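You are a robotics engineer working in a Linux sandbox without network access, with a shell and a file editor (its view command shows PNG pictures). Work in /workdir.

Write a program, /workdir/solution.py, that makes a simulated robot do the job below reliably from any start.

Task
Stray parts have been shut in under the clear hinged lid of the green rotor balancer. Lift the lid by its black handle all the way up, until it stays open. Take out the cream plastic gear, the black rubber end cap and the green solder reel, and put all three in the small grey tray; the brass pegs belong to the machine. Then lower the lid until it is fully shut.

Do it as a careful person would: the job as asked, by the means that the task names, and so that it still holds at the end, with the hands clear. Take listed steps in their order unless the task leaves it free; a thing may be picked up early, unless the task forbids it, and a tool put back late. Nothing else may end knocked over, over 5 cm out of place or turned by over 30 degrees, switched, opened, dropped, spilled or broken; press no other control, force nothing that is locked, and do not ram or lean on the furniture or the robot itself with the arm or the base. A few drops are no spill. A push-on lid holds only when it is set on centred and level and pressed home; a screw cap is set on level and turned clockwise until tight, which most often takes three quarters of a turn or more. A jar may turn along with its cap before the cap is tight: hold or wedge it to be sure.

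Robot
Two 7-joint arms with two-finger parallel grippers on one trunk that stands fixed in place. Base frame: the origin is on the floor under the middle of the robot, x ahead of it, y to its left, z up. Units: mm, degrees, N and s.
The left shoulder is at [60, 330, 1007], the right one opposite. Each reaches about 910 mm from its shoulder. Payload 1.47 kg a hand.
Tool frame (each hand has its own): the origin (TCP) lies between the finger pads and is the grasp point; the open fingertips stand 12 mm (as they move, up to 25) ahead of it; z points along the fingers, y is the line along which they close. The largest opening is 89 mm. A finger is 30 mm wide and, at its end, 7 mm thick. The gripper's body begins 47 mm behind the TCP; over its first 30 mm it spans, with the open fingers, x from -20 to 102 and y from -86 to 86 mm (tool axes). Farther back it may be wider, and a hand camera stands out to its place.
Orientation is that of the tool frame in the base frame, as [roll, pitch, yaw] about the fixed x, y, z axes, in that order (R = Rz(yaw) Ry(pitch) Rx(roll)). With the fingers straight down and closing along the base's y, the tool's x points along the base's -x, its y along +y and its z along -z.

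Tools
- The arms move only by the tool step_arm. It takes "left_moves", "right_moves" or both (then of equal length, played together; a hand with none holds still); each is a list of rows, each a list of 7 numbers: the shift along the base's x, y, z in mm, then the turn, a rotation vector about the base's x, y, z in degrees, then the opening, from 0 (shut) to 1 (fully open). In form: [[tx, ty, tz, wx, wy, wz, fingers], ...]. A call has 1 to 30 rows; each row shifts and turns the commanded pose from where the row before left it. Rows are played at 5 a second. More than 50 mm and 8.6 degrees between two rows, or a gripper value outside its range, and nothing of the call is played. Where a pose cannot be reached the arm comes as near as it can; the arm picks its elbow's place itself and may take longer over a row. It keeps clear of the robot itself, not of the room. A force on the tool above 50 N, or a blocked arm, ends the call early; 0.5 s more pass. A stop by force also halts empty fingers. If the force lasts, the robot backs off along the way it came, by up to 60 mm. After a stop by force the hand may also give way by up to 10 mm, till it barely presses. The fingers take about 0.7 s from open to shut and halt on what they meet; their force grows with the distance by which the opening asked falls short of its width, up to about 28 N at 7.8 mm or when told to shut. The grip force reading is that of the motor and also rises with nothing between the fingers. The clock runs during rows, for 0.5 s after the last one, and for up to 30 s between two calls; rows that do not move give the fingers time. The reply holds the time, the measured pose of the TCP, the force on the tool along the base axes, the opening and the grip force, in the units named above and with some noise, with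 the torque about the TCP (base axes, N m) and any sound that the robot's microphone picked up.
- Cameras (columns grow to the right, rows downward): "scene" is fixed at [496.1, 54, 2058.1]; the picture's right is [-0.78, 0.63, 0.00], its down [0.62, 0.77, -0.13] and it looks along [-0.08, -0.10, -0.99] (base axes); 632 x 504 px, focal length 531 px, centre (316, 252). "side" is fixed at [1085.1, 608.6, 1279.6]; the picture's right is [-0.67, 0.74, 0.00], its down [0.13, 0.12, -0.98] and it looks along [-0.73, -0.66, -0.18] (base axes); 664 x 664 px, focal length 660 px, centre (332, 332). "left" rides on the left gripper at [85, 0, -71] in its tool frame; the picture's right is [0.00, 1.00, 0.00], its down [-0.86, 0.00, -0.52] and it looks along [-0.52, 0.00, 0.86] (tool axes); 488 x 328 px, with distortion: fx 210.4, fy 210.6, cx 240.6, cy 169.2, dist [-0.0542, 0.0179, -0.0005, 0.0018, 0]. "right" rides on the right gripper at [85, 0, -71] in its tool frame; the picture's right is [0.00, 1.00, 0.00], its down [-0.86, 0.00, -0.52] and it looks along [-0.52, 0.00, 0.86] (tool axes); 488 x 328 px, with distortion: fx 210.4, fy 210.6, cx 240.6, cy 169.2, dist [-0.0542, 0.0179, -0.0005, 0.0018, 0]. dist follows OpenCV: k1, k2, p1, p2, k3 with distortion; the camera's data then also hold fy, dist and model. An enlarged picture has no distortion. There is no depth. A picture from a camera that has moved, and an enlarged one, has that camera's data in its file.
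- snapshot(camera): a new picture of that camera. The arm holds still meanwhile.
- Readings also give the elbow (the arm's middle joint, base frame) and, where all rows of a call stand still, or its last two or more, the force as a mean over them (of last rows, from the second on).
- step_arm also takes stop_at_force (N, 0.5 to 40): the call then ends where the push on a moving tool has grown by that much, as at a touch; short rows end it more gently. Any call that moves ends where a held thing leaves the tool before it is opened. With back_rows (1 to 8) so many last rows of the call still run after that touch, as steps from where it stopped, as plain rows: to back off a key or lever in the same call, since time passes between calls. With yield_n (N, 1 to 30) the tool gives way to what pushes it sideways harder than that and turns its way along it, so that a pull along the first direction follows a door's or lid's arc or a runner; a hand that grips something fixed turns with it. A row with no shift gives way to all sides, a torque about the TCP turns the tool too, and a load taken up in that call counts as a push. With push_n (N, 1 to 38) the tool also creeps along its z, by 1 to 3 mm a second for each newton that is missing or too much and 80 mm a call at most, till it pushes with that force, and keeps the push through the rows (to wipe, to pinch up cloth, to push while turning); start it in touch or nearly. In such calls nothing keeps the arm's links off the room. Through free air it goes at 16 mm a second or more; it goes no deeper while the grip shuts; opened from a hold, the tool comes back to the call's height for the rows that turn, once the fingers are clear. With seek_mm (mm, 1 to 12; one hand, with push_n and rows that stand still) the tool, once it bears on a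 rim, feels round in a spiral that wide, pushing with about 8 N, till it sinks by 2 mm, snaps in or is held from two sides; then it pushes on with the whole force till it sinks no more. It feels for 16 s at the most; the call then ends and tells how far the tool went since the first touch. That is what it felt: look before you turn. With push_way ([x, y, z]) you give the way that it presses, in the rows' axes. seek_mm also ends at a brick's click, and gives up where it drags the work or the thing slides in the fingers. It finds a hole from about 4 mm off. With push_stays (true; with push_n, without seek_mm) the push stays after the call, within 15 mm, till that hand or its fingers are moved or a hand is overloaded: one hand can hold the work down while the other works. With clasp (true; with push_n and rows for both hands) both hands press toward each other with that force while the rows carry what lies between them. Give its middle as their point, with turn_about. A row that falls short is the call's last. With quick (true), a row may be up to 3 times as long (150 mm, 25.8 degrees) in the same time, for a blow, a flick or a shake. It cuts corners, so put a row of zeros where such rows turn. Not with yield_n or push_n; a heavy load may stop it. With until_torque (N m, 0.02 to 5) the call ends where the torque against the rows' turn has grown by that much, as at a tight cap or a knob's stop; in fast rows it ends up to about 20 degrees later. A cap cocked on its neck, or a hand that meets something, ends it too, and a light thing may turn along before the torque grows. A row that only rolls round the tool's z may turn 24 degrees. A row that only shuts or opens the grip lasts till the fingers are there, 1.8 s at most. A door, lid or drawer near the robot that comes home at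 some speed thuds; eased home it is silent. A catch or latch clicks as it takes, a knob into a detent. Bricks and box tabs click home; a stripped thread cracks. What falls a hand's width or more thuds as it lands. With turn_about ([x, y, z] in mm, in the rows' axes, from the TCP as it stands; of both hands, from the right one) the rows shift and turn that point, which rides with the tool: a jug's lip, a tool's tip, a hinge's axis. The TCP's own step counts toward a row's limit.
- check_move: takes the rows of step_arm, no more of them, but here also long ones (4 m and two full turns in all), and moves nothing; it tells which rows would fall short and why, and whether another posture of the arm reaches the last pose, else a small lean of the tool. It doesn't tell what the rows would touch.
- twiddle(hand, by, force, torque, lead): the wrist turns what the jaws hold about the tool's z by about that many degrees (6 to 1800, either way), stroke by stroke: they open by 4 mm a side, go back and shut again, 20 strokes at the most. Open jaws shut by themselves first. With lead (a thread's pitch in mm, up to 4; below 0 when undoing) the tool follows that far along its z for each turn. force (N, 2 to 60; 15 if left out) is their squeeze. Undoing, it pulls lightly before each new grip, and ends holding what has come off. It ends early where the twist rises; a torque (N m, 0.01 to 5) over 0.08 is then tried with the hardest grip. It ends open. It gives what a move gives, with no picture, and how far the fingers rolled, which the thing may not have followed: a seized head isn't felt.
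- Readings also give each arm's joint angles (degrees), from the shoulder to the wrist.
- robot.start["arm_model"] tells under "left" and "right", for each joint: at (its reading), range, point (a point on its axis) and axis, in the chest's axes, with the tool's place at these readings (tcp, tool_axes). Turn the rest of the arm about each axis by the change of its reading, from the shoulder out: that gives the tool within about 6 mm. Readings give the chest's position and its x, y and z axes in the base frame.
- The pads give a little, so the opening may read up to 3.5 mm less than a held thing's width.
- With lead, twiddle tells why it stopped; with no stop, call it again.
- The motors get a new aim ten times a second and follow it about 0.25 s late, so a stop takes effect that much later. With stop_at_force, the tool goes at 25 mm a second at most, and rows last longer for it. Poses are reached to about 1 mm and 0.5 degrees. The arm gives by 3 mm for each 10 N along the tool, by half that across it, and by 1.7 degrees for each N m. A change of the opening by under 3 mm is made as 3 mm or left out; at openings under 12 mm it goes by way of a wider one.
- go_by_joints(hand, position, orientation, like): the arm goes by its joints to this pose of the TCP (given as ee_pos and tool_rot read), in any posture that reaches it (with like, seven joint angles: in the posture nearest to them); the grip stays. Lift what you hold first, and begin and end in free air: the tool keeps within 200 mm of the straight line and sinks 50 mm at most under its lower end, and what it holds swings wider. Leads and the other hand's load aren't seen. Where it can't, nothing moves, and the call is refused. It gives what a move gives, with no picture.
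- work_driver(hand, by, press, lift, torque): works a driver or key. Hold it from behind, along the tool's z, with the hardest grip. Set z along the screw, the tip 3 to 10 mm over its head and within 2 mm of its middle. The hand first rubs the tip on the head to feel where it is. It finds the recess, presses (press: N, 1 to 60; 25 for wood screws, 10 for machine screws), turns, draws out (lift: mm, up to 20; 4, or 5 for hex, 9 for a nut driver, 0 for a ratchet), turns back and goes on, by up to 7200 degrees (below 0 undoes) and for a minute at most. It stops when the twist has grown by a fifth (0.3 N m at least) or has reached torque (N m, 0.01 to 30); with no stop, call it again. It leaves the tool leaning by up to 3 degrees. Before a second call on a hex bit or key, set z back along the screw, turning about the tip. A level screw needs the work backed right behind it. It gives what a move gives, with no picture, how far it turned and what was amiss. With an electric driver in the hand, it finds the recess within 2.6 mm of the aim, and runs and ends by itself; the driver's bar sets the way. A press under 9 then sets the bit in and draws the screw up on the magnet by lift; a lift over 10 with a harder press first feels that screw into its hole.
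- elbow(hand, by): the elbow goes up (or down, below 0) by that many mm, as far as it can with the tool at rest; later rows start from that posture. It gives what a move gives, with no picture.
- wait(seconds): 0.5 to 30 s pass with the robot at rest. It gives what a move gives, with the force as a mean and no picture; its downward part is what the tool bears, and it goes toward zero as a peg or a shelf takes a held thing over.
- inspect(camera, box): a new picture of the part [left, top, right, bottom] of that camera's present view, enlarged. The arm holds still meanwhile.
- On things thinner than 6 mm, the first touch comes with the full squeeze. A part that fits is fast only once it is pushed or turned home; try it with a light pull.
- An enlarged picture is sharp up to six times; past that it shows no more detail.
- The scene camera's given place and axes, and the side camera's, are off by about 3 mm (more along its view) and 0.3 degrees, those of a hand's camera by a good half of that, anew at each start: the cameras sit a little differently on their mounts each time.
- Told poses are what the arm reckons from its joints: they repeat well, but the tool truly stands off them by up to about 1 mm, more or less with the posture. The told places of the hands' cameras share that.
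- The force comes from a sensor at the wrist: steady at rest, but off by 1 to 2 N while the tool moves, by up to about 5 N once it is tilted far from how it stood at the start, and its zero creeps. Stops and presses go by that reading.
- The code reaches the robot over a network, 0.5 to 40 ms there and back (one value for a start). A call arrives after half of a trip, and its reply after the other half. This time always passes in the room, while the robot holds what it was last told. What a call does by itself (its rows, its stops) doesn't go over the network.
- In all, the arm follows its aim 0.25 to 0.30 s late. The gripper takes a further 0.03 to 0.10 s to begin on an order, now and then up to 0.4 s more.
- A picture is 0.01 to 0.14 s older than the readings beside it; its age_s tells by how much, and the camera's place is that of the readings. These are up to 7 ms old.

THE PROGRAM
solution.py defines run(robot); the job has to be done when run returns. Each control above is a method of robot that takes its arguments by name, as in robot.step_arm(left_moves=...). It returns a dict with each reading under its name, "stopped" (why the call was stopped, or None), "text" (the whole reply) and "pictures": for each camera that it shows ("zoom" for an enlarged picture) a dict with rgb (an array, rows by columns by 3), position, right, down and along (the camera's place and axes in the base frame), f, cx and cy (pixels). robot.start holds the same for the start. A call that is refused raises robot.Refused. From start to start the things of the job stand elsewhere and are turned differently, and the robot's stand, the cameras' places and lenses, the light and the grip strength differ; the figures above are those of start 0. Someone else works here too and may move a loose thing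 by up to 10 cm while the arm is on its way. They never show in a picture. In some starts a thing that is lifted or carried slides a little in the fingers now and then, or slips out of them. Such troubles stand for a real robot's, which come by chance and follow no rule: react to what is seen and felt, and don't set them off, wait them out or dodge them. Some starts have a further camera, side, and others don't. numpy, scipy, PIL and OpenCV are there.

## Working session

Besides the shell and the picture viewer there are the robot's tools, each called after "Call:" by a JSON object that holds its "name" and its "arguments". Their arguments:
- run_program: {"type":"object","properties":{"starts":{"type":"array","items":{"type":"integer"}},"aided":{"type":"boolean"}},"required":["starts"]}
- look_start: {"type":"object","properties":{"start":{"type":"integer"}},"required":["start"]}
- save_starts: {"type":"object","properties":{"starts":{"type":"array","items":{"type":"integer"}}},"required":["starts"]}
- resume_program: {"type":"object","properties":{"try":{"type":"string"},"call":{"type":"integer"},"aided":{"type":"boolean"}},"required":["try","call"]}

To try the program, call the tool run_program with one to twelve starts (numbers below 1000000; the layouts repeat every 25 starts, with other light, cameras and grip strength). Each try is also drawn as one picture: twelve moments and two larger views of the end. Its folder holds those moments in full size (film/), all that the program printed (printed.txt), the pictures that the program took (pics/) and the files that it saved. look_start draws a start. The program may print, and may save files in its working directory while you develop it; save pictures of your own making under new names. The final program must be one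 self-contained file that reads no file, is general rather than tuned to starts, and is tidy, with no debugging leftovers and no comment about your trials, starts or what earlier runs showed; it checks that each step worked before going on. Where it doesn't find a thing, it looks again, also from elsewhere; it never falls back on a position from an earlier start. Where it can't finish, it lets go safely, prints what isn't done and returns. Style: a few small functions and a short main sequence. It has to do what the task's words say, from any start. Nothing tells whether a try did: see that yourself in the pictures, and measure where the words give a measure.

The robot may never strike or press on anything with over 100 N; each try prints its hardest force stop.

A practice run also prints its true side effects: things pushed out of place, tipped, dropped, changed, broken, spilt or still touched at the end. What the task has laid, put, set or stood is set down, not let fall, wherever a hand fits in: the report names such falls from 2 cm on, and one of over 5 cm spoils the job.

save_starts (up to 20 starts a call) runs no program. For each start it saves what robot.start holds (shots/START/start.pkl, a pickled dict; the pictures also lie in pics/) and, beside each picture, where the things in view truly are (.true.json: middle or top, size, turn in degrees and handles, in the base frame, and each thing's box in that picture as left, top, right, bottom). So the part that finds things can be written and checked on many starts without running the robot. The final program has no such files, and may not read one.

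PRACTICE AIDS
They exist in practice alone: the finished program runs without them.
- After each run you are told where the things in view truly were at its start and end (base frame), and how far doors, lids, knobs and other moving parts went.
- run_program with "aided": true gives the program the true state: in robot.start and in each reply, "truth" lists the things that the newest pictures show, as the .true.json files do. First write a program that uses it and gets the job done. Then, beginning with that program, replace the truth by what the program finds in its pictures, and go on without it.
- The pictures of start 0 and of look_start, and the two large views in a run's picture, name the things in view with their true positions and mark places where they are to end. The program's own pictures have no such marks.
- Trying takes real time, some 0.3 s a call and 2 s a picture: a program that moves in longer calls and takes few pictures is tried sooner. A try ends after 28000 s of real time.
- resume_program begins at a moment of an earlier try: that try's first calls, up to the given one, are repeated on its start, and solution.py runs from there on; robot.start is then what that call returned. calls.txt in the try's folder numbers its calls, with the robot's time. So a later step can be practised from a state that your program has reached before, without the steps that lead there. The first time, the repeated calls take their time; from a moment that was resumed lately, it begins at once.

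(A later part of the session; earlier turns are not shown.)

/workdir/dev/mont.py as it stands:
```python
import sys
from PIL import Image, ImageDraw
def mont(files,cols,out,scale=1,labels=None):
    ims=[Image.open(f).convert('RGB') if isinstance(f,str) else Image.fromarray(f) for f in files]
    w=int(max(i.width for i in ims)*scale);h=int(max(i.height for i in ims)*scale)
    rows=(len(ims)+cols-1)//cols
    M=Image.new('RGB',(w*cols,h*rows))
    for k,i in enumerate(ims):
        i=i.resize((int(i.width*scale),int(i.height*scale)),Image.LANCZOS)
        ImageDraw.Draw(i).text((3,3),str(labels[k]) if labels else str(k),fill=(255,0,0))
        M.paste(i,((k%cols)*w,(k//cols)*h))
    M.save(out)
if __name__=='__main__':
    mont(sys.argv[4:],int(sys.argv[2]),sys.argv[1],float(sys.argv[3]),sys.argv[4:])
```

View /workdir/dev/m1.png

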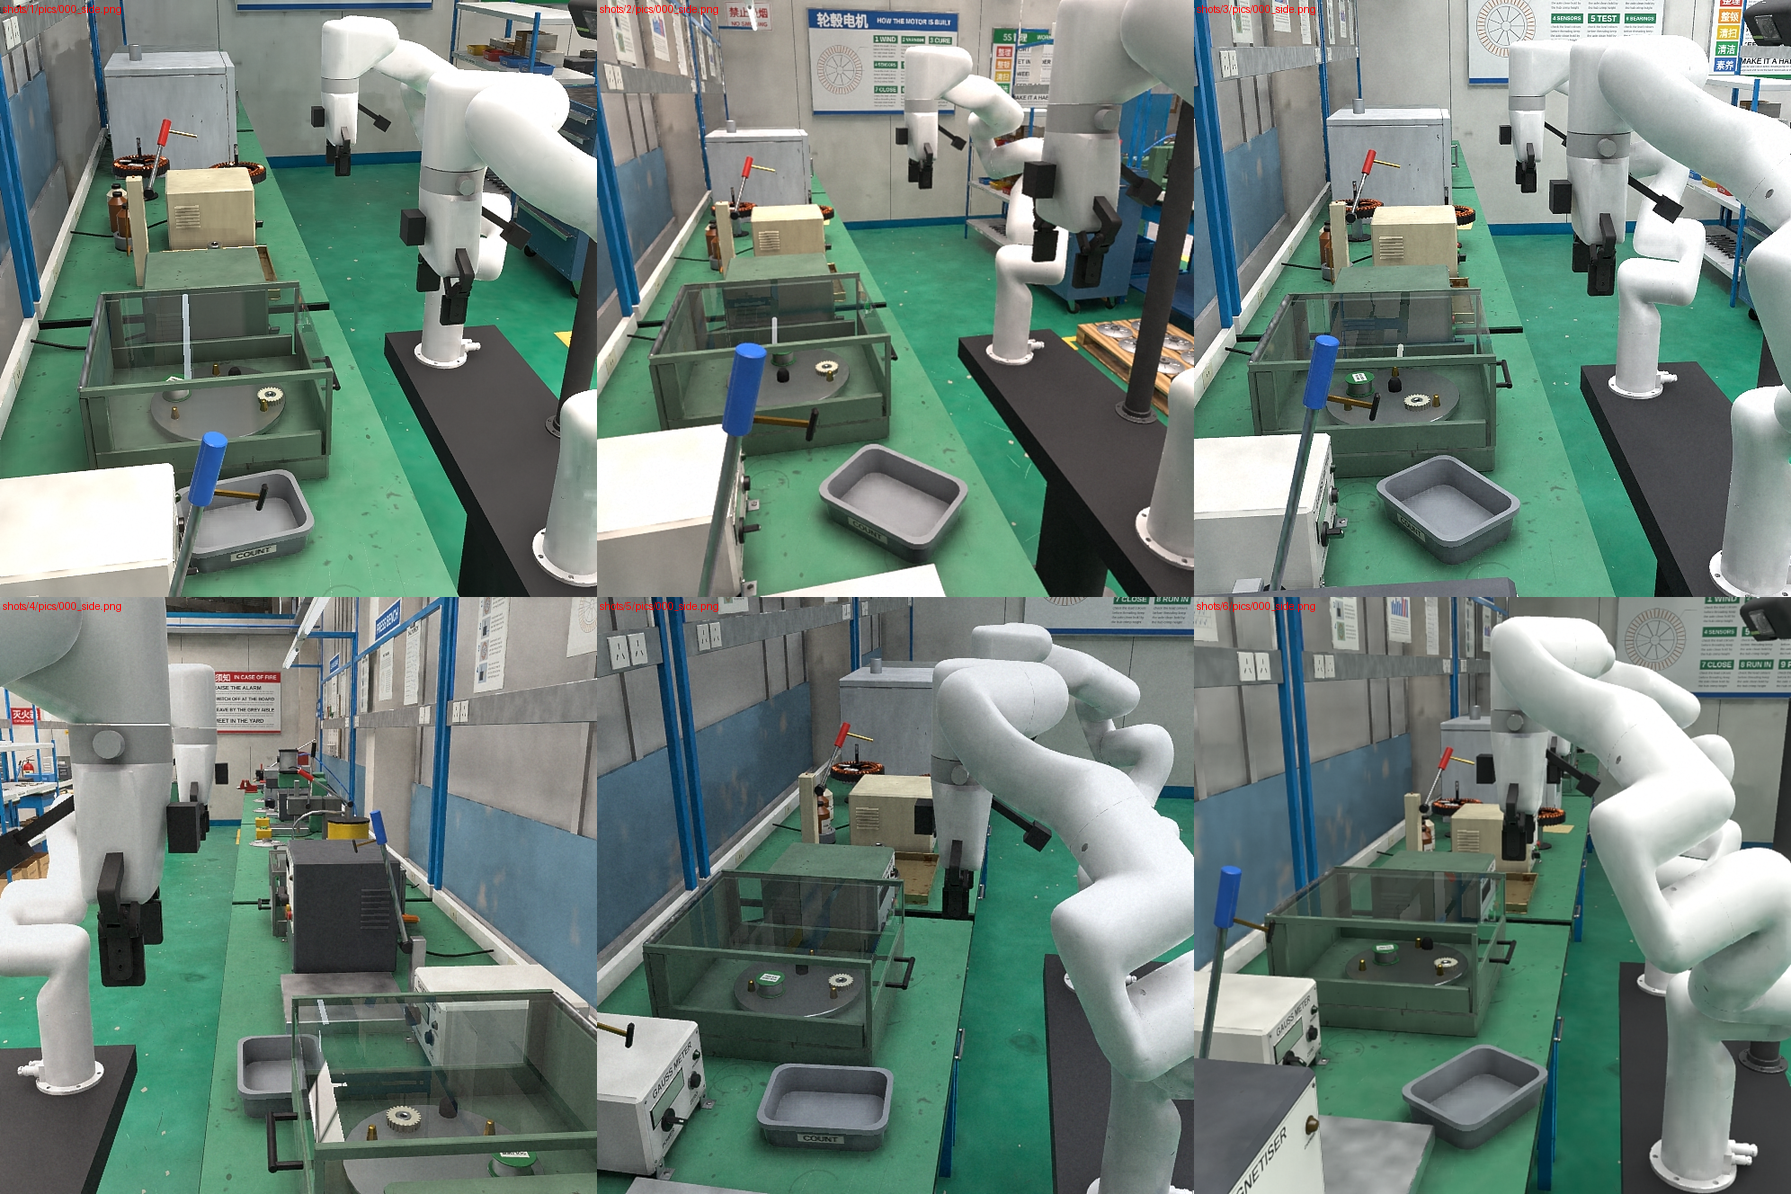

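View /workdir/dev/m2.png

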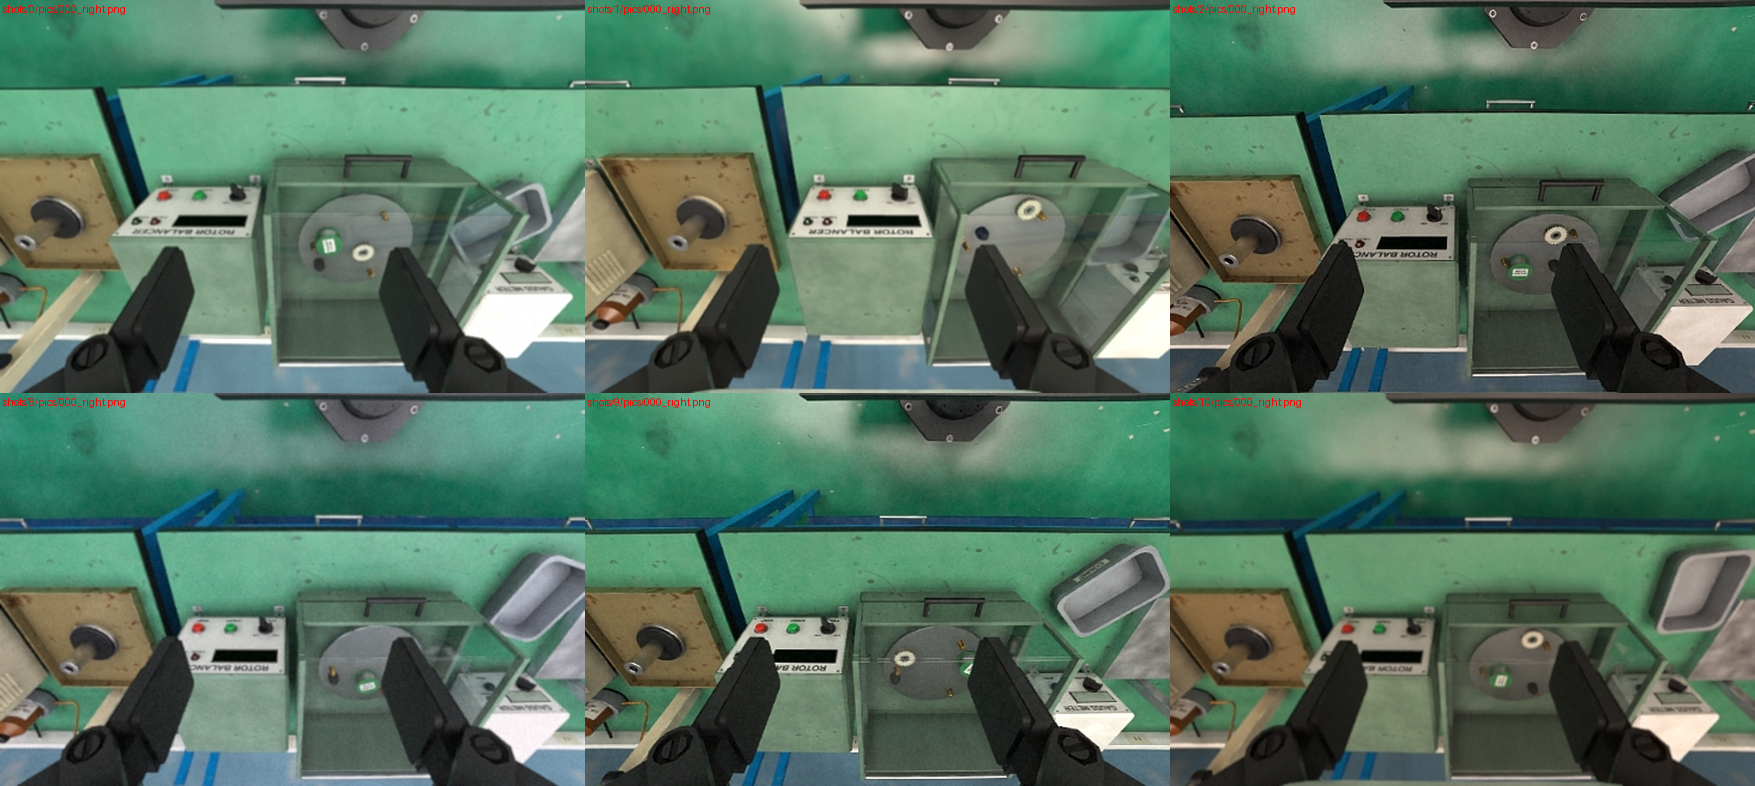

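```bash
cd /workdir; cat > solution.py <<'E'
import pickle, numpy as np
def px(p,X):
    d=np.array(X)-p['position']; z=d@p['along']
    return p['cx']+p['f']*(d@p['right'])/z, p['cy']+p['f']*(d@p['down'])/z
def run(robot):
    s=robot.start
    T={t['name']:t for t in s['truth']} if isinstance(s['truth'],list) else None
    print(type(s['truth']), s['truth'])
    g=T['rotor balancer guard']
    out=[]
    for cam,X,r in [('side',g['handles'][0],60),('side',g['centre'],170),('scene',g['handles'][0],55),('scene',g['centre'],150),('right',g['handles'][0],45)]:
        u,v=px(s['pictures'][cam],X)
        H,W=s['pictures'][cam]['rgb'].shape[:2]
        box=[max(0,int(u-r)),max(0,int(v-r)),min(W,int(u+r)),min(H,int(v+r))]
        z=robot.inspect(camera=cam,box=box)
        print(z['text'], list(z), {k:(v.shape if k=='rgb' else v) for k,v in z['pictures']['zoom'].items()})
        out.append(z['pictures']['zoom'])
    pickle.dump(out,open('zooms.pkl','wb'))
    r=robot.check_move(right_moves=[[500,200,230,0,-90,0,1]])
    print(r)
    r=robot.step_arm(right_moves=[[0,20,0,0,0,0,1]])
    print({k:v for k,v in r.items() if k not in('pictures','truth')}, list(r['pictures']))
    print([a for a in dir(robot) if not a.startswith('_')])
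E
```

```text
(no output)
```

Call:
{"name": "run_program", "arguments": {"starts": [5], "aided": true}}

```text
start 5: the program ran to its end; ended at 1 s after 7 calls; force stops 0; side effects: none; picture: runs/002_start5/film.png
truly, at the start (base frame, mm): rotor balancer guard middle [630.0, -30.0, 983.0], turned to -0.0 degrees (shut 0.0, open 95.0); nylon planet gear middle [575.0, -29.0, 872.0], turned -42.0 degrees; parts tray middle [526.0, 277.0, 825.0], turned -175.0 degrees; axle end cap middle [665.0, -68.0, 878.0], turned -151.0 degrees; solder reel middle [703.0, 14.0, 881.0], turned -8.0 degrees; rotor balancer power switch middle [528.0, -279.0, 870.0], turned to -0.0 degrees (shut 0.0, open 90.0); rotor balancer start button middle [533.0, -355.0, 870.0], slid to -0.0 (shut 0.0, open 4.0); rotor balancer stop button middle [533.0, -426.0, 870.0], slid to -0.0 (shut 0.0, open 4.0)
truly, at the end (base frame, mm): rotor balancer guard middle [630.0, -30.0, 983.0], turned to -0.0 degrees (shut 0.0, open 95.0); nylon planet gear middle [575.0, -29.0, 872.0], turned -42.0 degrees; parts tray middle [526.0, 277.0, 825.0], turned -175.0 degrees; axle end cap middle [665.0, -68.0, 878.0], turned -151.0 degrees; solder reel middle [703.0, 14.0, 881.0], turned -8.0 degrees; rotor balancer power switch middle [528.0, -279.0, 870.0], turned to -0.0 degrees (shut 0.0, open 90.0); rotor balancer start button middle [533.0, -355.0, 870.0], slid to -0.0 (shut 0.0, open 4.0); rotor balancer stop button middle [533.0, -426.0, 870.0], slid to -0.0 (shut 0.0, open 4.0)
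truly, parts that move: rotor balancer guard turns from 0 (shut) to 95 (open) degrees: -0 at the start, -0 to -0 on the way, -0 at the end; rotor balancer power switch turns from 0 (shut) to 90 (open) degrees: -0 at the start, -0 to -0 on the way, -0 at the end; rotor balancer start button slides from 0 (shut) to 4 (open) mm: -0 at the start, -0 to -0 on the way, -0 at the end; rotor balancer stop button slides from 0 (shut) to 4 (open) mm: -0 at the start, -0 to -0 on the way, -0 at the end
 [26.0, 26.0, 24.0], 'yaw': -151.0, 'tilt': 0, 'foot_top_z': [866.0, 890.0]}, {'name': 'solder reel', 'centre': [703.0, 14.0, 881.0], 'size': [56.0, 53.0, 30.0], 'yaw': -8.0, 'tilt': 0, 'foot_top_z': [866.0, 896.0]}, {'name': 'rotor balancer power switch', 'centre': [528.0, -279.0, 870.0], 'handles': [[522.0, -279.0, 870.0]], 'moves': 'turns', 'axis': [1.0, 0.0, 0.0], 'pivot': [540.0, -279.0, 870.0], 'now': -0.0, 'shut_open': [0.0, 90.0]}, {'name': 'rotor balancer start button', 'centre': [533.0, -355.0, 870.0], 'handles': [[528.0, -355.0, 870.0]], 'moves': 'slides', 'axis': [1.0, 0.0, 0.0], 'now': -0.0, 'shut_open': [0.0, 4.0]}, {'name': 'rotor balancer stop button', 'centre': [533.0, -426.0, 870.0], 'handles': [[528.0, -426.0, 870.0]], 'moves': 'slides', 'axis': [1.0, 0.0, 0.0], 'now': -0.0, 'shut_open': [0.0, 4.0]}], 'pictures': {}}
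{'stopped': None, 'text': "t: 0.9\nleft_ee_pos: [327.0, 330.2, 1230.0]\nleft_tool_rot: [-179.8, 0.1, 180.0]\nleft_wrist_force: [-0.2, 0.0, 0.0]\nleft_moment: [0.0, -0.02, 0.0]\nleft_finger_gap: 88.8\nleft_gripper_force: 0.0\nleft_joint angles: [87.1, -51.3, -32.6, 97.0, -30.9, 125.1, -133.8]\nleft_elbow: [78.0, 532.1, 1224.8]\nright_ee_pos: [326.7, -310.3, 1229.7]\nright_tool_rot: [180.0, 0.0, 179.9]\nright_wrist_force: [-0.2, -0.3, 0.0]\nright_moment: [0.03, -0.02, 0.0]\nright_finger_gap: 88.8\nright_gripper_force: 0.0\nright_joint angles: [60.7, -38.8, -27.3, 99.2, -18.6, 115.1, -149.2]\nright_elbow: [9.0, -470.0, 1265.0]\nright joints allow a turn about the tool's z of: [360.0, -80.0]\nchest position: [0.1, -0.1, 1006.9]\nchest axes: [[1.0, 0.0, 0.0], [0.0, 1.0, 0.0001], [0.0, -0.0001, 1.0]]", 't': 0.9, 'left_ee_pos': [327.0, 330.2, 1230.0], 'left_tool_rot': [-179.8, 0.1, 180.0], 'left_wrist_force': [-0.2, 0.0, 0.0], 'left_moment': [0.0, -0.02, 0.0], 'left_finger_gap': 88.8, 'left_gripper_force': 0.0, 'left_joint angles': [87.1, -51.3, -32.6, 97.0, -30.9, 125.1, -133.8], 'left_elbow': [78.0, 532.1, 1224.8], 'right_ee_pos': [326.7, -310.3, 1229.7], 'right_tool_rot': [180.0, 0.0, 179.9], 'right_wrist_force': [-0.2, -0.3, 0.0], 'right_moment': [0.03, -0.02, 0.0], 'right_finger_gap': 88.8, 'right_gripper_force': 0.0, 'right_joint angles': [60.7, -38.8, -27.3, 99.2, -18.6, 115.1, -149.2], 'right_elbow': [9.0, -470.0, 1265.0], "right joints allow a turn about the tool's z of": [360.0, -80.0], 'chest position': [0.1, -0.1, 1006.9], 'chest axes': [[1.0, 0.0, 0.0], [0.0, 1.0, 0.0001], [0.0, -0.0001, 1.0]]} []
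['Refused', 'start']
```

```bash
cd /workdir; ls -R runs/002_start5 | head -40; cut -c1-600 runs/002_start5/printed.txt | sed -n 2,40p; cat runs/002_start5/calls.txt
```

```text
runs/002_start5:
calls.txt
film
film.png
pics
printed.txt
solution.py
zooms.pkl

runs/002_start5/film:
00_0s.png
01_0s.png
02_0s.png
03_0s.png
04_0s.png
05_0s.png
06_1s.png
07_1s.png
08_1s.png
09_1s.png
10_1s.png
11_1s.png

runs/002_start5/pics:
000_left.json
000_left.png
000_right.json
000_right.png
000_scene.json
000_scene.png
000_side.json
000_side.png
001_zoom.json
001_zoom.png
002_zoom.json
002_zoom.png
003_zoom.json
003_zoom.png
004_zoom.json
004_zoom.png
5.53 times; it has an f, cx and cy of its own ['stopped', 'text', '5.53 times; it has an f, cx and cy of its own', 'truth', 'pictures'] {'position': array([ 271.2, 1174.7, 1593. ]), 'right': array([-0.9869, -0.1612,  0.    ]), 'down': array([-0.0643,  0.3936, -0.917 ]), 'along': array([ 0.1479, -0.905 , -0.3988]), 'f': 4474.0, 'cx': 254.5, 'cy': -132.8, 'age_s': 0.129, 'rgb': (664, 664, 3)}
1.95 times; it has an f, cx and cy of its own ['stopped', 'text', '1.95 times; it has an f, cx and cy of its own', 'truth', 'pictures'] {'position': array([ 271.2, 1174.7, 1593. ]), 'right': array([-0.9869, -0.1612,  0.    ]), 'down': array([-0.0643,  0.3936, -0.917 ]), 'along': array([ 0.1479, -0.905 , -0.3988]), 'f': 1579.1, 'cx': 515.6, 'cy': 261.7, 'age_s': 0.116, 'rgb': (664, 664, 3)}
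4.58 times; it has an f, cx and cy of its own ['stopped', 'text', '4.58 times; it has an f, cx and cy of its own', 'truth', 'pictures'] {'position': array([ 679.6,  122.8, 2026.9]), 'right': array([-0.2962,  0.9551,  0.    ]), 'down': array([ 0.902 ,  0.2798, -0.3288]), 'along': array([-0.314 , -0.0974, -0.9444]), 'f': 2593.2, 'cx': 490.1, 'cy': 0.0, 'age_s': 0.119, 'rgb': (504, 632, 3)}
1.94 times; it has an f, cx and cy of its own ['stopped', 'text', '1.94 times; it has an f, cx and cy of its own', 'truth', 'pictures'] {'position': array([ 679.6,  122.8, 2026.9]), 'right': array([-0.2962,  0.9551,  0.    ]), 'down': array([ 0.902 ,  0.2798, -0.3288]), 'along': array([-0.314 , -0.0974, -0.9444]), 'f': 1097.1, 'cx': 459.4, 'cy': 15.5, 'age_s': 0.129, 'rgb': (504, 632, 3)}
3.53 times; it has an f, cx and cy of its own ['stopped', 'text', '3.53 times; it has an f, cx and cy of its own', 'truth', 'pictures'] {'position': array([ 241.9, -330.9, 1300.6]), 'right': array([ 0.0012,  1.    , -0.0015]), 'down': array([ 8.570e-01, -2.000e-04,  5.153e-01]), 'along': array([ 0.5153, -0.0019, -0.857 ]), 'f': 742.4, 'cx': -273.9, 'cy': 222.3, 'age_s': 0.121, 'rgb': (327, 488, 3)}
{'stopped': None, 'text': 'right hand would fall short: row 1 (row 1: the arm is stretched; short by 26.0 mm and 4.0 degrees; no clear posture reaches the last pose from here)', 'right hand would fall short': 'row 1 (row 1: the arm is stretched; short by 26.0 mm and 4.0 degrees; no clear posture reaches the last pose from here)', 'truth': [{'name': 'rotor balancer guard', 'centre': [630.0, -30.0, 983.0], 'handles': [[442.0, -30.0, 905.0]], 'moves': 'turns', 'axis': [0.0, 1.0, 0.0], 'pivot': [876.0, -30.0, 1016.0], 'now': -0.0, 'shut_open': [0.0, 95.0]}, {'name': 'nylon planet gear', 'centre': 
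{'stopped': None, 'text': "t: 0.9\nleft_ee_pos: [327.0, 330.2, 1230.0]\nleft_tool_rot: [-179.8, 0.1, 180.0]\nleft_wrist_force: [-0.2, 0.0, 0.0]\nleft_moment: [0.0, -0.02, 0.0]\nleft_finger_gap: 88.8\nleft_gripper_force: 0.0\nleft_joint angles: [87.1, -51.3, -32.6, 97.0, -30.9, 125.1, -133.8]\nleft_elbow: [78.0, 532.1, 1224.8]\nright_ee_pos: [326.7, -310.3, 1229.7]\nright_tool_rot: [180.0, 0.0, 179.9]\nright_wrist_force: [-0.2, -0.3, 0.0]\nright_moment: [0.03, -0.02, 0.0]\nright_finger_gap: 88.8\nright_gripper_force: 0.0\nright_joint angles: [60.7, -38.8, -27.3, 99.2, -18.6, 115.1, -149.2]\nrig
['Refused', 'start']
1 0.1 s inspect
2 0.1 s inspect
3 0.1 s inspect
4 0.1 s inspect
5 0.1 s inspect
6 0.1 s check_move
7 0.9 s step_arm
```

```bash
cd /workdir; python3 dev/mont.py dev/m1.png 3 1 runs/002_start5/pics/00[1-4]_zoom.png; python3 -c "
import pickle
from PIL import Image
z=pickle.load(open('runs/002_start5/zooms.pkl','rb'))
import sys; sys.path.insert(0,'dev')
from mont import mont
mont([p['rgb'] for p in z],3,'dev/m1.png')"
```

```text
(no output)
```

View /workdir/dev/m1.png

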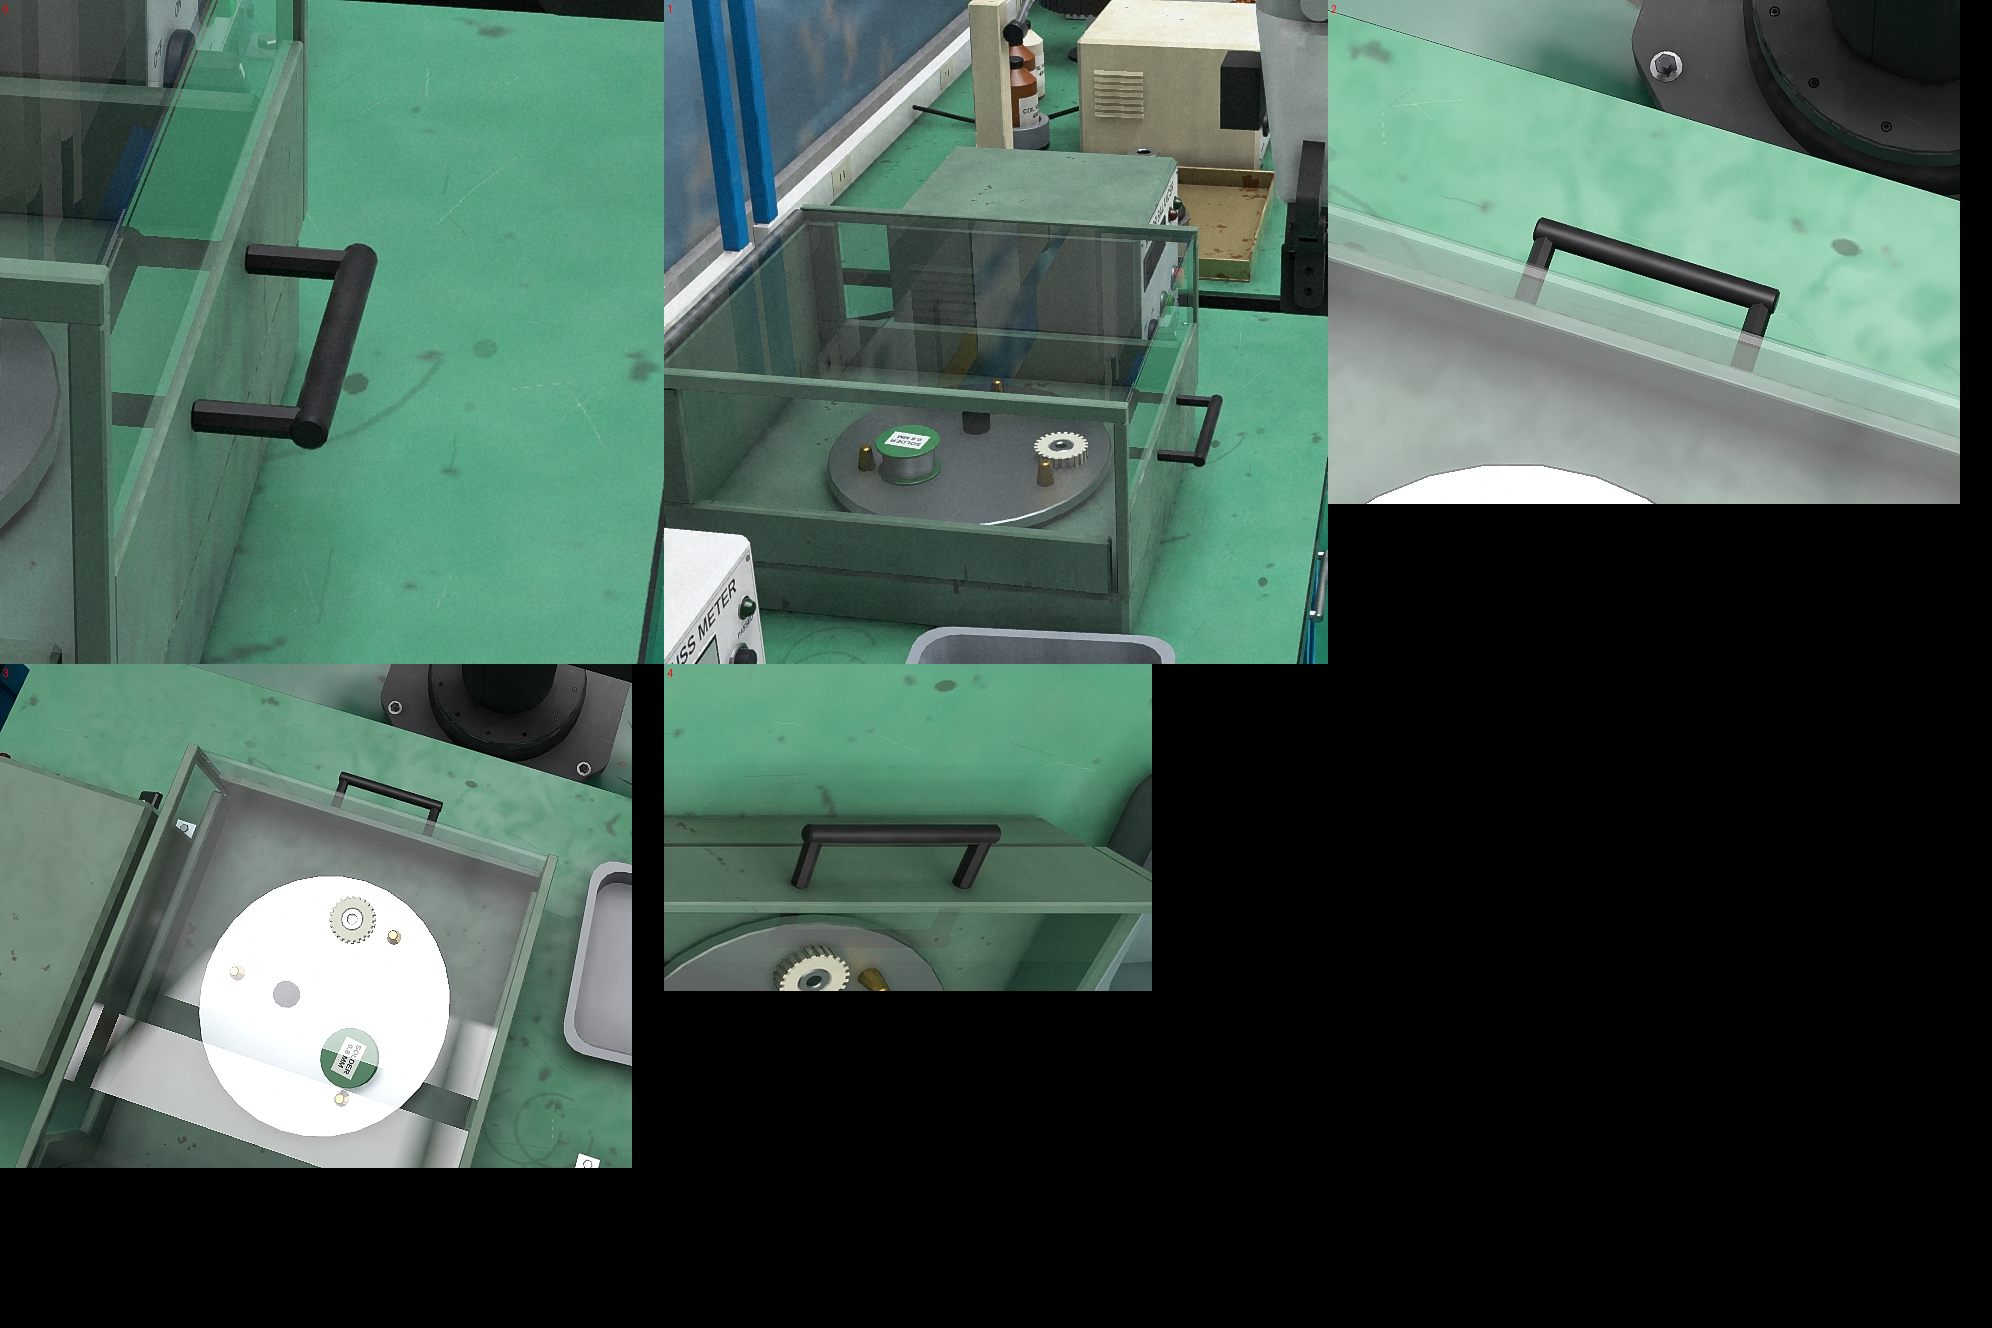

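```bash
cd /workdir; cat > dev/geo.py <<'E'
import numpy as np, cv2
def ray(p,u,v):
    if 'dist' in p:
        K=np.array([[p['f'],0,p['cx']],[0,p['fy'],p['cy']],[0,0,1.]])
        a,b=cv2.undistortPoints(np.array([[[u,v]]],float),K,np.array(p['dist']))[0,0]
    else: a,b=(u-p['cx'])/p['f'],(v-p['cy'])/p['f']
    return np.array(p['along'])+a*np.array(p['right'])+b*np.array(p['down'])
def on(p,u,v,ax,val):
    d=ray(p,u,v); P=np.array(p['position']); return (P+d*(val-P[ax])/d[ax]).round(1)
def tri(obs):
    A=0;b=0
    for p,u,v in obs:
        d=ray(p,u,v);d/=np.linalg.norm(d);M=np.eye(3)-np.outer(d,d);A=A+M;b=b+M@np.array(p['position'])
    return np.linalg.solve(A,b).round(1)
E
python3 - <<'E'
import sys,pickle; sys.path.insert(0,'dev')
from geo import *
z=pickle.load(open('runs/002_start5/zooms.pkl','rb'))
r=z[4]
print('bar ends',on(r,138,169,2,905),on(r,337,169,2,905),'dia',on(r,240,161,2,905),on(r,240,178,2,905))
print('feet',on(r,136,219,2,905),on(r,298,219,2,905))
xf=on(r,136,219,2,905)[0]
for v in (247,239,182,152): print(v,on(r,200,v,0,xf))
print('scene bar',on(z[2],1538-1328,226,2,905),on(z[2],1777-1328,300,2,905))
s=z[3]
print('lid corners',on(s,190,744-664,2,1020),on(s,557,856-664,2,1020))
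print('disc',[on(s,u,v-664,2,866) for u,v in[(199,1005),(450,1000),(330,876),(322,1136)]])
print('pegs',[on(s,u,v-664,2,890) for u,v in[(236,970),(393,935),(341,1099)]])
s=z[1]
print('side',[on(s,u-664,v,1,150) for u,v in[(1128,405),(1128,630),(1110,540),(1110,592),(900,520),(900,570)]])
print('pegs',tri([(z[1],1045-664,463),(z[3],393,935-664)]),tri([(z[1],866-664,448),(z[3],341,1099-664)]))
print('corner',tri([(z[1],1129-664,404),(z[3],557,856-664)]),tri([(z[1],1197-664,228),(z[3],190,744-664)]))
E
cat > dev/kin.py <<'E'
import numpy as np,pickle
from scipy.spatial.transform import Rotation as Rot
from scipy.optimize import least_squares
st=pickle.load(open('/workdir/shots/0/start.pkl','rb'))
M=st['arm_model']; CH=np.array([0,0,1007.])
def rod(a,t):
    K=np.array([[0,-a[2],a[1]],[a[2],0,-a[0]],[-a[1],a[0],0]]);return np.eye(3)+np.sin(t)*K+(1-np.cos(t))*K@K
def fk(h,q,all=False):
    m=M[h];R=np.eye(3);t=np.zeros(3);P=[];A=[]
    for a,p,q0,qi in zip(m['axis'],m['point'],m['at'],q):
        a=np.array(a);a=a/np.linalg.norm(a);p=np.array(p)
        P.append(R@p+t+CH);A.append(R@a)
        r=rod(a,np.radians(qi-q0));t=t+R@(p-r@p);R=R@r
    x=R@np.array(m['tcp'])+t+CH;T=R@np.array(m['tool_axes']).T
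    return (x,T,np.array(P),np.array(A)) if all else (x,T)
def ik(h,x,T,q0,it=60,w=200):
    q=np.array(q0,float);lo,hi=np.array(M[h]['range']).T
    for _ in range(it):
        p,R,P,A=fk(h,q,True)
        e=np.r_[x-p,w*Rot.from_matrix(T@R.T).as_rotvec()]
        if np.linalg.norm(e)<.05:break
        J=np.r_[np.cross(A,p-P).T,w*A.T]
        dq=J.T@np.linalg.solve(J@J.T+(15**2)*np.eye(6),e)
        dq*=min(1,.3/np.abs(dq).max())
        q=np.clip(q+np.degrees(dq),lo,hi)
    p,R=fk(h,q)
    return q,np.linalg.norm(x-p),np.degrees(Rot.from_matrix(T@R.T).magnitude())
E
python3 - <<'E'
import sys; sys.path.insert(0,'dev')
from kin import *
# reach: wrist point distance from shoulder for handle poses
def handle(piv,a): return piv+rod([0,1,0],np.radians(a))@np.array([-434,0,-111.])
for piv in ([826,-30,1016],[876,-30,1016],[876,-130,1016],[926,-130,1016],[926,-180,1016]):
  piv=np.array(piv,float)
  for a in (75,80,85,90,95):
    H=handle(piv,a);S=np.array([60,-330,1007.]);out=[]
    for yaw in (0,15):
      for pitch in (30,15,0,-15,-30):
        z=rod([0,0,1],np.radians(yaw))@rod([0,1,0],np.radians(pitch))@np.array([1,0,0.])
        f=H-247.2*z-S; ax=f@z; rad=np.linalg.norm(f-ax*z)
        out.append(round(np.hypot(ax,rad-76)-648.8))
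    print(piv,a,H.round(),out)
E
```

```text
bar ends [442.8 -86.4 905. ] [442.9  31.9 905. ] dia [437.5 -27.7 905. ] [448.9 -23.6 905. ]
feet [477.5 -77.8 905. ] [477.5  22.4 905. ]
247 [477.5 -55.6 936.8]
239 [477.5 -50.8 928.1]
182 [477.5 -11.6 856.1]
152 [477.5  13.9 809.4]
scene bar [445.1 -80.3 905. ] [445.5  31.3 905. ]
lid corners [ 482.9 -206.8 1020. ] [ 482.5  155.7 1020. ]
disc [array([ 706.3, -145.8,  866. ]), array([626.1,  96.2, 866. ]), array([543.6, -62.3, 866. ]), array([785.3,  14.8, 866. ])]
pegs [array([ 663.2, -117.3,  890. ]), array([583.8,  22.5, 890. ]), array([746.4,  23.5, 890. ])]
side [array([ 477.9,  150. , 1021.3]), array([480.7, 150. , 815.9]), array([493.9, 150. , 899.9]), array([494.8, 150. , 850.9]), array([665. , 150. , 900.5]), array([668.6, 150. , 852.5])]
pegs [580.9  21.2 885. ] [743.7  21.9 885.3]
corner [ 479.8  154.6 1023.6] [ 481.5 -207.3 1019.8]
[ 826.  -30. 1016.] 75 [ 606.  -30. 1406.] [-36, -89, -130, -155, -164, -54, -109, -148, -166, -165]
[ 826.  -30. 1016.] 80 [ 641.  -30. 1424.] [-5, -58, -98, -121, -129, -22, -76, -114, -131, -129]
[ 826.  -30. 1016.] 85 [ 678.  -30. 1439.] [25, -27, -66, -88, -95, 9, -44, -81, -96, -93]
[ 826.  -30. 1016.] 90 [ 715.  -30. 1450.] [54, 3, -35, -55, -61, 39, -13, -48, -62, -57]
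[ 826.  -30. 1016.] 95 [ 753.  -30. 1458.] [82, 32, -4, -23, -27, 69, 18, -16, -28, -22]
[ 876.  -30. 1016.] 75 [ 656.  -30. 1406.] [-10, -62, -100, -121, -127, -27, -79, -115, -129, -127]
[ 876.  -30. 1016.] 80 [ 691.  -30. 1424.] [22, -29, -66, -86, -92, 6, -45, -80, -93, -90]
[ 876.  -30. 1016.] 85 [ 728.  -30. 1439.] [53, 3, -33, -52, -57, 39, -12, -46, -58, -53]
[ 876.  -30. 1016.] 90 [ 765.  -30. 1450.] [84, 34, -1, -18, -22, 71, 21, -12, -22, -17]
[ 876.  -30. 1016.] 95 [ 803.  -30. 1458.] [114, 65, 32, 16, 12, 101, 53, 21, 12, 19]
[ 876. -130. 1016.] 75 [ 656. -130. 1406.] [-46, -100, -139, -159, -162, -56, -110, -148, -162, -152]
[ 876. -130. 1016.] 80 [ 691. -130. 1424.] [-12, -66, -104, -122, -125, -21, -75, -111, -125, -113]
[ 876. -130. 1016.] 85 [ 728. -130. 1439.] [21, -32, -69, -86, -87, 13, -40, -75, -88, -75]
[ 876. -130. 1016.] 90 [ 765. -130. 1450.] [53, 1, -34, -50, -50, 45, -6, -40, -51, -37]
[ 876. -130. 1016.] 95 [ 803. -130. 1458.] [83, 33, -1, -15, -14, 77, 27, -6, -15, 0]
[ 926. -130. 1016.] 75 [ 706. -130. 1406.] [-16, -68, -104, -120, -121, -25, -77, -111, -121, -108]
[ 926. -130. 1016.] 80 [ 741. -130. 1424.] [19, -32, -67, -83, -83, 11, -40, -74, -84, -70]
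[ 926. -130. 1016.] 85 [ 778. -130. 1439.] [53, 3, -31, -46, -46, 46, -5, -37, -46, -31]
[ 926. -130. 1016.] 90 [ 815. -130. 1450.] [86, 37, 4, -9, -9, 80, 30, -1, -9, 6]
[ 926. -130. 1016.] 95 [ 853. -130. 1458.] [118, 70, 38, 27, 28, 112, 64, 34, 27, 40]
[ 926. -180. 1016.] 75 [ 706. -180. 1406.] [-29, -81, -117, -132, -131, -33, -86, -121, -133, -120]
[ 926. -180. 1016.] 80 [ 741. -180. 1424.] [7, -45, -80, -94, -92, 3, -49, -84, -95, -82]
[ 926. -180. 1016.] 85 [ 778. -180. 1439.] [41, -9, -43, -56, -54, 38, -13, -46, -57, -45]
[ 926. -180. 1016.] 90 [ 815. -180. 1450.] [75, 25, -7, -19, -16, 72, 22, -10, -19, -9]
[ 926. -180. 1016.] 95 [ 853. -180. 1458.] [108, 59, 28, 17, 21, 105, 56, 26, 18, 27]
```

```bash
cd /workdir; cat > dev/base.py <<'E'
import pickle, numpy as np
from scipy.spatial.transform import Rotation as Rot
np.set_printoptions(precision=1,suppress=True,linewidth=200)
def rv(v): return Rot.from_rotvec(v,degrees=True).as_matrix()
class Arm:
    def __init__(s,robot,h):
        s.robot,s.h=robot,h; s.r=robot.start; s.g=min(1,s.r[h+'_finger_gap']/89)
    @property
    def p(s): return np.array(s.r[s.h+'_ee_pos'])
    @property
    def R(s): return Rot.from_euler('xyz',s.r[s.h+'_tool_rot'],degrees=True).as_matrix()
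    def rows(s,poses,mm=40,deg=7):
        p,R=s.p,s.R;out=[]
        for q,T in poses:
            d=np.array(q)-p;w=Rot.from_matrix(T@R.T).as_rotvec(degrees=True)
            n=max(1,int(np.ceil(max(np.linalg.norm(d)/mm,np.linalg.norm(w)/deg))))
            out+=[[*map(float,d/n),*map(float,w/n),s.g]]*n;p,R=np.array(q),T
        return out
    def play(s,rows,**k):
        for i in range(0,len(rows),30):
            s.r=s.robot.step_arm(**{s.h+'_moves':rows[i:i+30]},**k)
            if s.r['stopped']: print('STOP',s.r['stopped']);break
        return s.r
    def go(s,*poses,mm=40,deg=7,**k): return s.play(s.rows(poses,mm,deg),**k)
    def grip(s,mm):
        s.g=mm/89; return s.play([[0]*6+[s.g]]*2)
    def show(s,tag=''):
        r=s.r;h=s.h
        g=[t.get('now') for t in r.get('truth',[]) if 'guard' in t['name']]
        extra=[l for l in r['text'].split('\n') if not l.startswith(('t:','left','right','chest'))]
        print(tag,'t',r['t'],'p',s.p,'z',(s.R[:,2]*100).round(),'F',r[h+'_wrist_force'],'M',r[h+'_moment'],'gap',r[h+'_finger_gap'],r[h+'_gripper_force'],'q',np.round(r[h+'_joint angles']).astype(int).tolist(),'lid',g,extra)
def px(p,X):
    d=np.array(X)-p['position']; z=d@p['along']
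    return p['cx']+p['f']*(d@p['right'])/z, p['cy']+p['f']*(d@p['down'])/z
def zoom(robot,cam,X,r,ref=None):
    ref=ref or robot.start['pictures'][cam]
    u,v=px(ref,X);H,W=ref['rgb'].shape[:2]
    return robot.inspect(camera=cam,box=[max(0,int(u-r)),max(0,int(v-r)),min(W,int(u+r)),min(H,int(v+r))])['pictures']['zoom']
def bar_R(p):
    z=np.array([np.cos(np.radians(p)),0,-np.sin(np.radians(p))]);x=np.array([0,1.,0]);return np.c_[x,np.cross(z,x),z]
def lid_pose(piv,a,p,ahead=8):
    R=bar_R(p);return piv+rv([0,a,0])@np.array([-434,0,-111.])-ahead*R[:,2],R
E
cat dev/base.py - > solution.py <<'E'
def run(robot):
    T={t['name']:t for t in robot.start['truth']}
    piv=np.array(T['rotor balancer guard']['pivot'])
    A=Arm(robot,'right');A.g=35/89
    p,R=lid_pose(piv,0,35)
    A.go((p-R[:,2]*60+[0,0,130],R));A.show('hi')
    A.go((p-R[:,2]*60,R));A.show('pre')
    A.go((p,R),mm=15);A.show('at')
    A.grip(0);A.show('shut')
    Z=[zoom(robot,'side',p,100)]
    pit=lambda a:np.interp(a,[0,50,95],[35,25,10])
    for a in range(5,91,5):
        A.go(*[lid_pose(piv,b,pit(b)) for b in (a-2.5,a)])
        if A.r['stopped']:break
        A.r=robot.wait(seconds=.5);A.show(a)
        if a in(45,80,90):Z.append(zoom(robot,'side',A.p,100))
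    pickle.dump(Z,open('zooms.pkl','wb'))
E
python3 - <<'E'
import pickle
for s in range(15):
    st=pickle.load(open(f'/workdir/shots/{s}/start.pkl','rb'));p=st['pictures']['side'];print(s,p['position'],p['along'],p['f'])
E
```

```text
0 [1085.1  608.6 1279.6] [-0.7319 -0.6585 -0.1752] 659.5
1 [ 638.7 1143.  1638.5] [-0.1363 -0.89   -0.4352] 809.2
2 [ 650.   861.8 1418.3] [-0.2042 -0.9093 -0.3625] 577.0
3 [ 529.2 1210.7 1503.3] [-0.0754 -0.9424 -0.3259] 819.8
4 [ 425.3 -841.6 1403.7] [ 0.0669  0.967  -0.2457] 719.1
5 [ 271.2 1174.7 1593. ] [ 0.1479 -0.905  -0.3988] 808.6
6 [ 205.8 1307.4 1462.5] [ 0.1493 -0.9433 -0.2966] 820.8
7 [ 560.4 1186.5 1500. ] [-0.0586 -0.954  -0.2939] 912.2
8 [ 411.4  845.6 1436.4] [ 0.0963 -0.9163 -0.3887] 560.2
9 [ 533.3  883.3 1378.7] [-0.0545 -0.9481 -0.3134] 606.0
10 [ 173.  -789.1 1361.5] [ 0.4252  0.8818 -0.2039] 682.9
11 [ 294.9  869.8 1331.6] [ 0.1261 -0.9515 -0.2805] 568.9
12 [ 395.2  968.5 1336.7] [-0.0311 -0.9578 -0.2857] 587.0
13 [ 640.6  853.8 1430.9] [-0.1982 -0.9076 -0.37  ] 583.0
14 [ 358.3  878.8 1368.6] [ 0.0558 -0.9584 -0.2799] 650.9
```

Call:
{"name": "run_program", "arguments": {"starts": [10], "aided": true}}

```text
start 10: the program ran to its end; ended at 44 s after 44 calls; force stops 0; side effects: balancer guard is still touched; picture: runs/003_start10/film.png
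truly, at the start (base frame, mm): rotor balancer guard middle [680.0, -180.0, 983.0], turned to -0.0 degrees (shut 0.0, open 95.0); nylon planet gear middle [608.0, -169.0, 872.0], turned -170.0 degrees; parts tray middle [512.0, 193.0, 825.0], turned -174.0 degrees; axle end cap middle [772.0, -142.0, 878.0], turned -56.0 degrees; solder reel middle [719.0, -231.0, 881.0], turned -8.0 degrees; rotor balancer power switch middle [578.0, -429.0, 870.0], turned to -0.0 degrees (shut 0.0, open 90.0)
truly, at the end (base frame, mm): rotor balancer guard middle [885.0, -180.0, 1261.0], turned to 88.1 degrees (shut 0.0, open 95.0); nylon planet gear middle [608.0, -169.0, 872.0], turned -170.0 degrees; parts tray middle [512.0, 193.0, 825.0], turned -174.0 degrees; axle end cap middle [772.0, -142.0, 878.0], turned -56.0 degrees; solder reel middle [719.0, -231.0, 881.0], turned -8.0 degrees
truly, parts that move: rotor balancer guard turns from 0 (shut) to 95 (open) degrees: -0 at the start, -0 to 88.1 on the way, 88.1 at the end; rotor balancer power switch turns from 0 (shut) to 90 (open) degrees: -0 at the start, -0 to -0 on the way, -0 at the end; rotor balancer spindle turns from 0 (shut) to 360 (open) degrees: -0 at the start, -0 to -0 on the way, -0 at the end; rotor balancer start button slides from 0 (shut) to 4 (open) mm: -0 at the start, -0 to -0 on the way, -0 at the end; rotor bench rules drawer slides from 0 (shut) to 332 (open) mm: 0 at the start, 0 to 0 on the way, 0 at the end; rotor balancer stop button slides from 0 (shut) to 4 (open) mm: -0 at the start, -0 to -0 on the way, -0 at the end; gauss meter zero button slides from 0 (shut) to 4 (open) mm: -0 at the start, -0 to -0 on the way, -0 at the end
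 [-4.3, 1.3, -12.6] M [0.0, -0.03, -0.18] gap 11.5 21.0 q [-16, -40, 33, 162, -41, -3, -26] lid [14.8] []
20 t 15.9 p [ 471.4 -180.4 1064.3] z [ 86.   0. -52.] F [-12.2, -0.6, -11.7] M [0.01, 0.03, -0.13] gap 11.5 21.2 q [-6, -41, 24, 159, -40, 4, -30] lid [19.9] []
25 t 17.9 p [ 477.4 -180.3 1104.8] z [ 87.  -0. -50.] F [-18.0, -3.1, -8.8] M [-0.13, -0.03, -0.04] gap 11.5 21.1 q [0, -41, 19, 154, -38, 10, -35] lid [25.1] []
30 t 19.8 p [ 486.7 -180.3 1142.4] z [ 87.  -0. -49.] F [-21.1, -4.5, -7.0] M [-0.14, 0.06, -0.06] gap 11.2 21.0 q [3, -40, 16, 149, -36, 14, -39] lid [30.1] []
35 t 21.8 p [ 499.6 -180.2 1179.5] z [ 89.   0. -46.] F [-19.7, -4.5, -6.0] M [-0.04, -0.02, 0.09] gap 11.5 21.1 q [4, -38, 14, 143, -35, 17, -41] lid [35.2] []
40 t 23.8 p [ 515.9 -180.1 1215.4] z [ 89.  -0. -45.] F [-17.8, -4.0, -4.6] M [-0.04, -0.02, -0.07] gap 11.5 20.6 q [6, -35, 12, 136, -33, 20, -44] lid [40.3] []
45 t 25.8 p [ 534.1 -180.  1248.1] z [ 90.  -0. -43.] F [-14.8, -3.7, -5.3] M [0.0, -0.07, -0.12] gap 11.5 21.5 q [6, -31, 12, 130, -33, 22, -46] lid [45.1] []
50 t 27.8 p [ 555.6 -180.2 1280. ] z [ 90.  -0. -43.] F [-12.5, -2.1, -5.1] M [0.07, -0.03, -0.16] gap 11.2 20.8 q [6, -27, 11, 122, -32, 24, -49] lid [50.0] []
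55 t 29.8 p [ 579.5 -180.  1310.1] z [ 92.   1. -40.] F [-10.2, -2.1, -6.3] M [-0.03, 0.01, 0.04] gap 11.5 20.7 q [6, -22, 10, 115, -31, 25, -51] lid [54.9] []
60 t 31.8 p [ 606.3 -179.9 1338.2] z [ 93.  -0. -37.] F [-8.9, -1.8, -7.5] M [0.03, -0.03, -0.06] gap 11.5 21.1 q [5, -16, 11, 107, -32, 26, -52] lid [59.9] []
65 t 33.8 p [ 635.4 -179.8 1364.4] z [ 94.  -1. -34.] F [-7.2, -1.2, -7.8] M [0.03, -0.05, -0.04] gap 11.5 21.1 q [4, -11, 11, 99, -34, 26, -52] lid [65.0] []
70 t 35.8 p [ 666.1 -180.1 1387.7] z [ 95.   0. -32.] F [-7.0, -0.9, -8.4] M [0.07, -0.13, 0.1] gap 11.2 20.6 q [4, -4, 11, 89, -33, 28, -55] lid [69.9] []
75 t 37.8 p [ 698.6 -180.  1408. ] z [ 96.  -0. -29.] F [-6.6, -0.8, -8.5] M [-0.09, -0.04, 0.14] gap 11.5 20.7 q [5, 4, 12, 79, -34, 30, -56] lid [74.9] []
80 t 39.8 p [ 734.6 -180.1 1426.3] z [ 97.   0. -26.] F [-6.7, -1.2, -8.9] M [0.04, -0.11, -0.05] gap 11.5 20.4 q [6, 13, 12, 66, -34, 32, -58] lid [80.1] []
85 t 41.8 p [ 769.5 -180.1 1440.5] z [ 97.  -0. -23.] F [-6.1, -2.3, -9.2] M [0.06, -0.02, -0.13] gap 11.5 20.8 q [8, 24, 12, 49, -35, 35, -61] lid [85.0] []
90 t 43.8 p [ 792.7 -179.9 1447.8] z [ 98.   0. -21.] F [-6.6, -4.3, -9.8] M [0.02, -0.03, 0.02] gap 11.2 20.8 q [12, 41, 11, 21, -32, 44, -69] lid [88.1] []
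```

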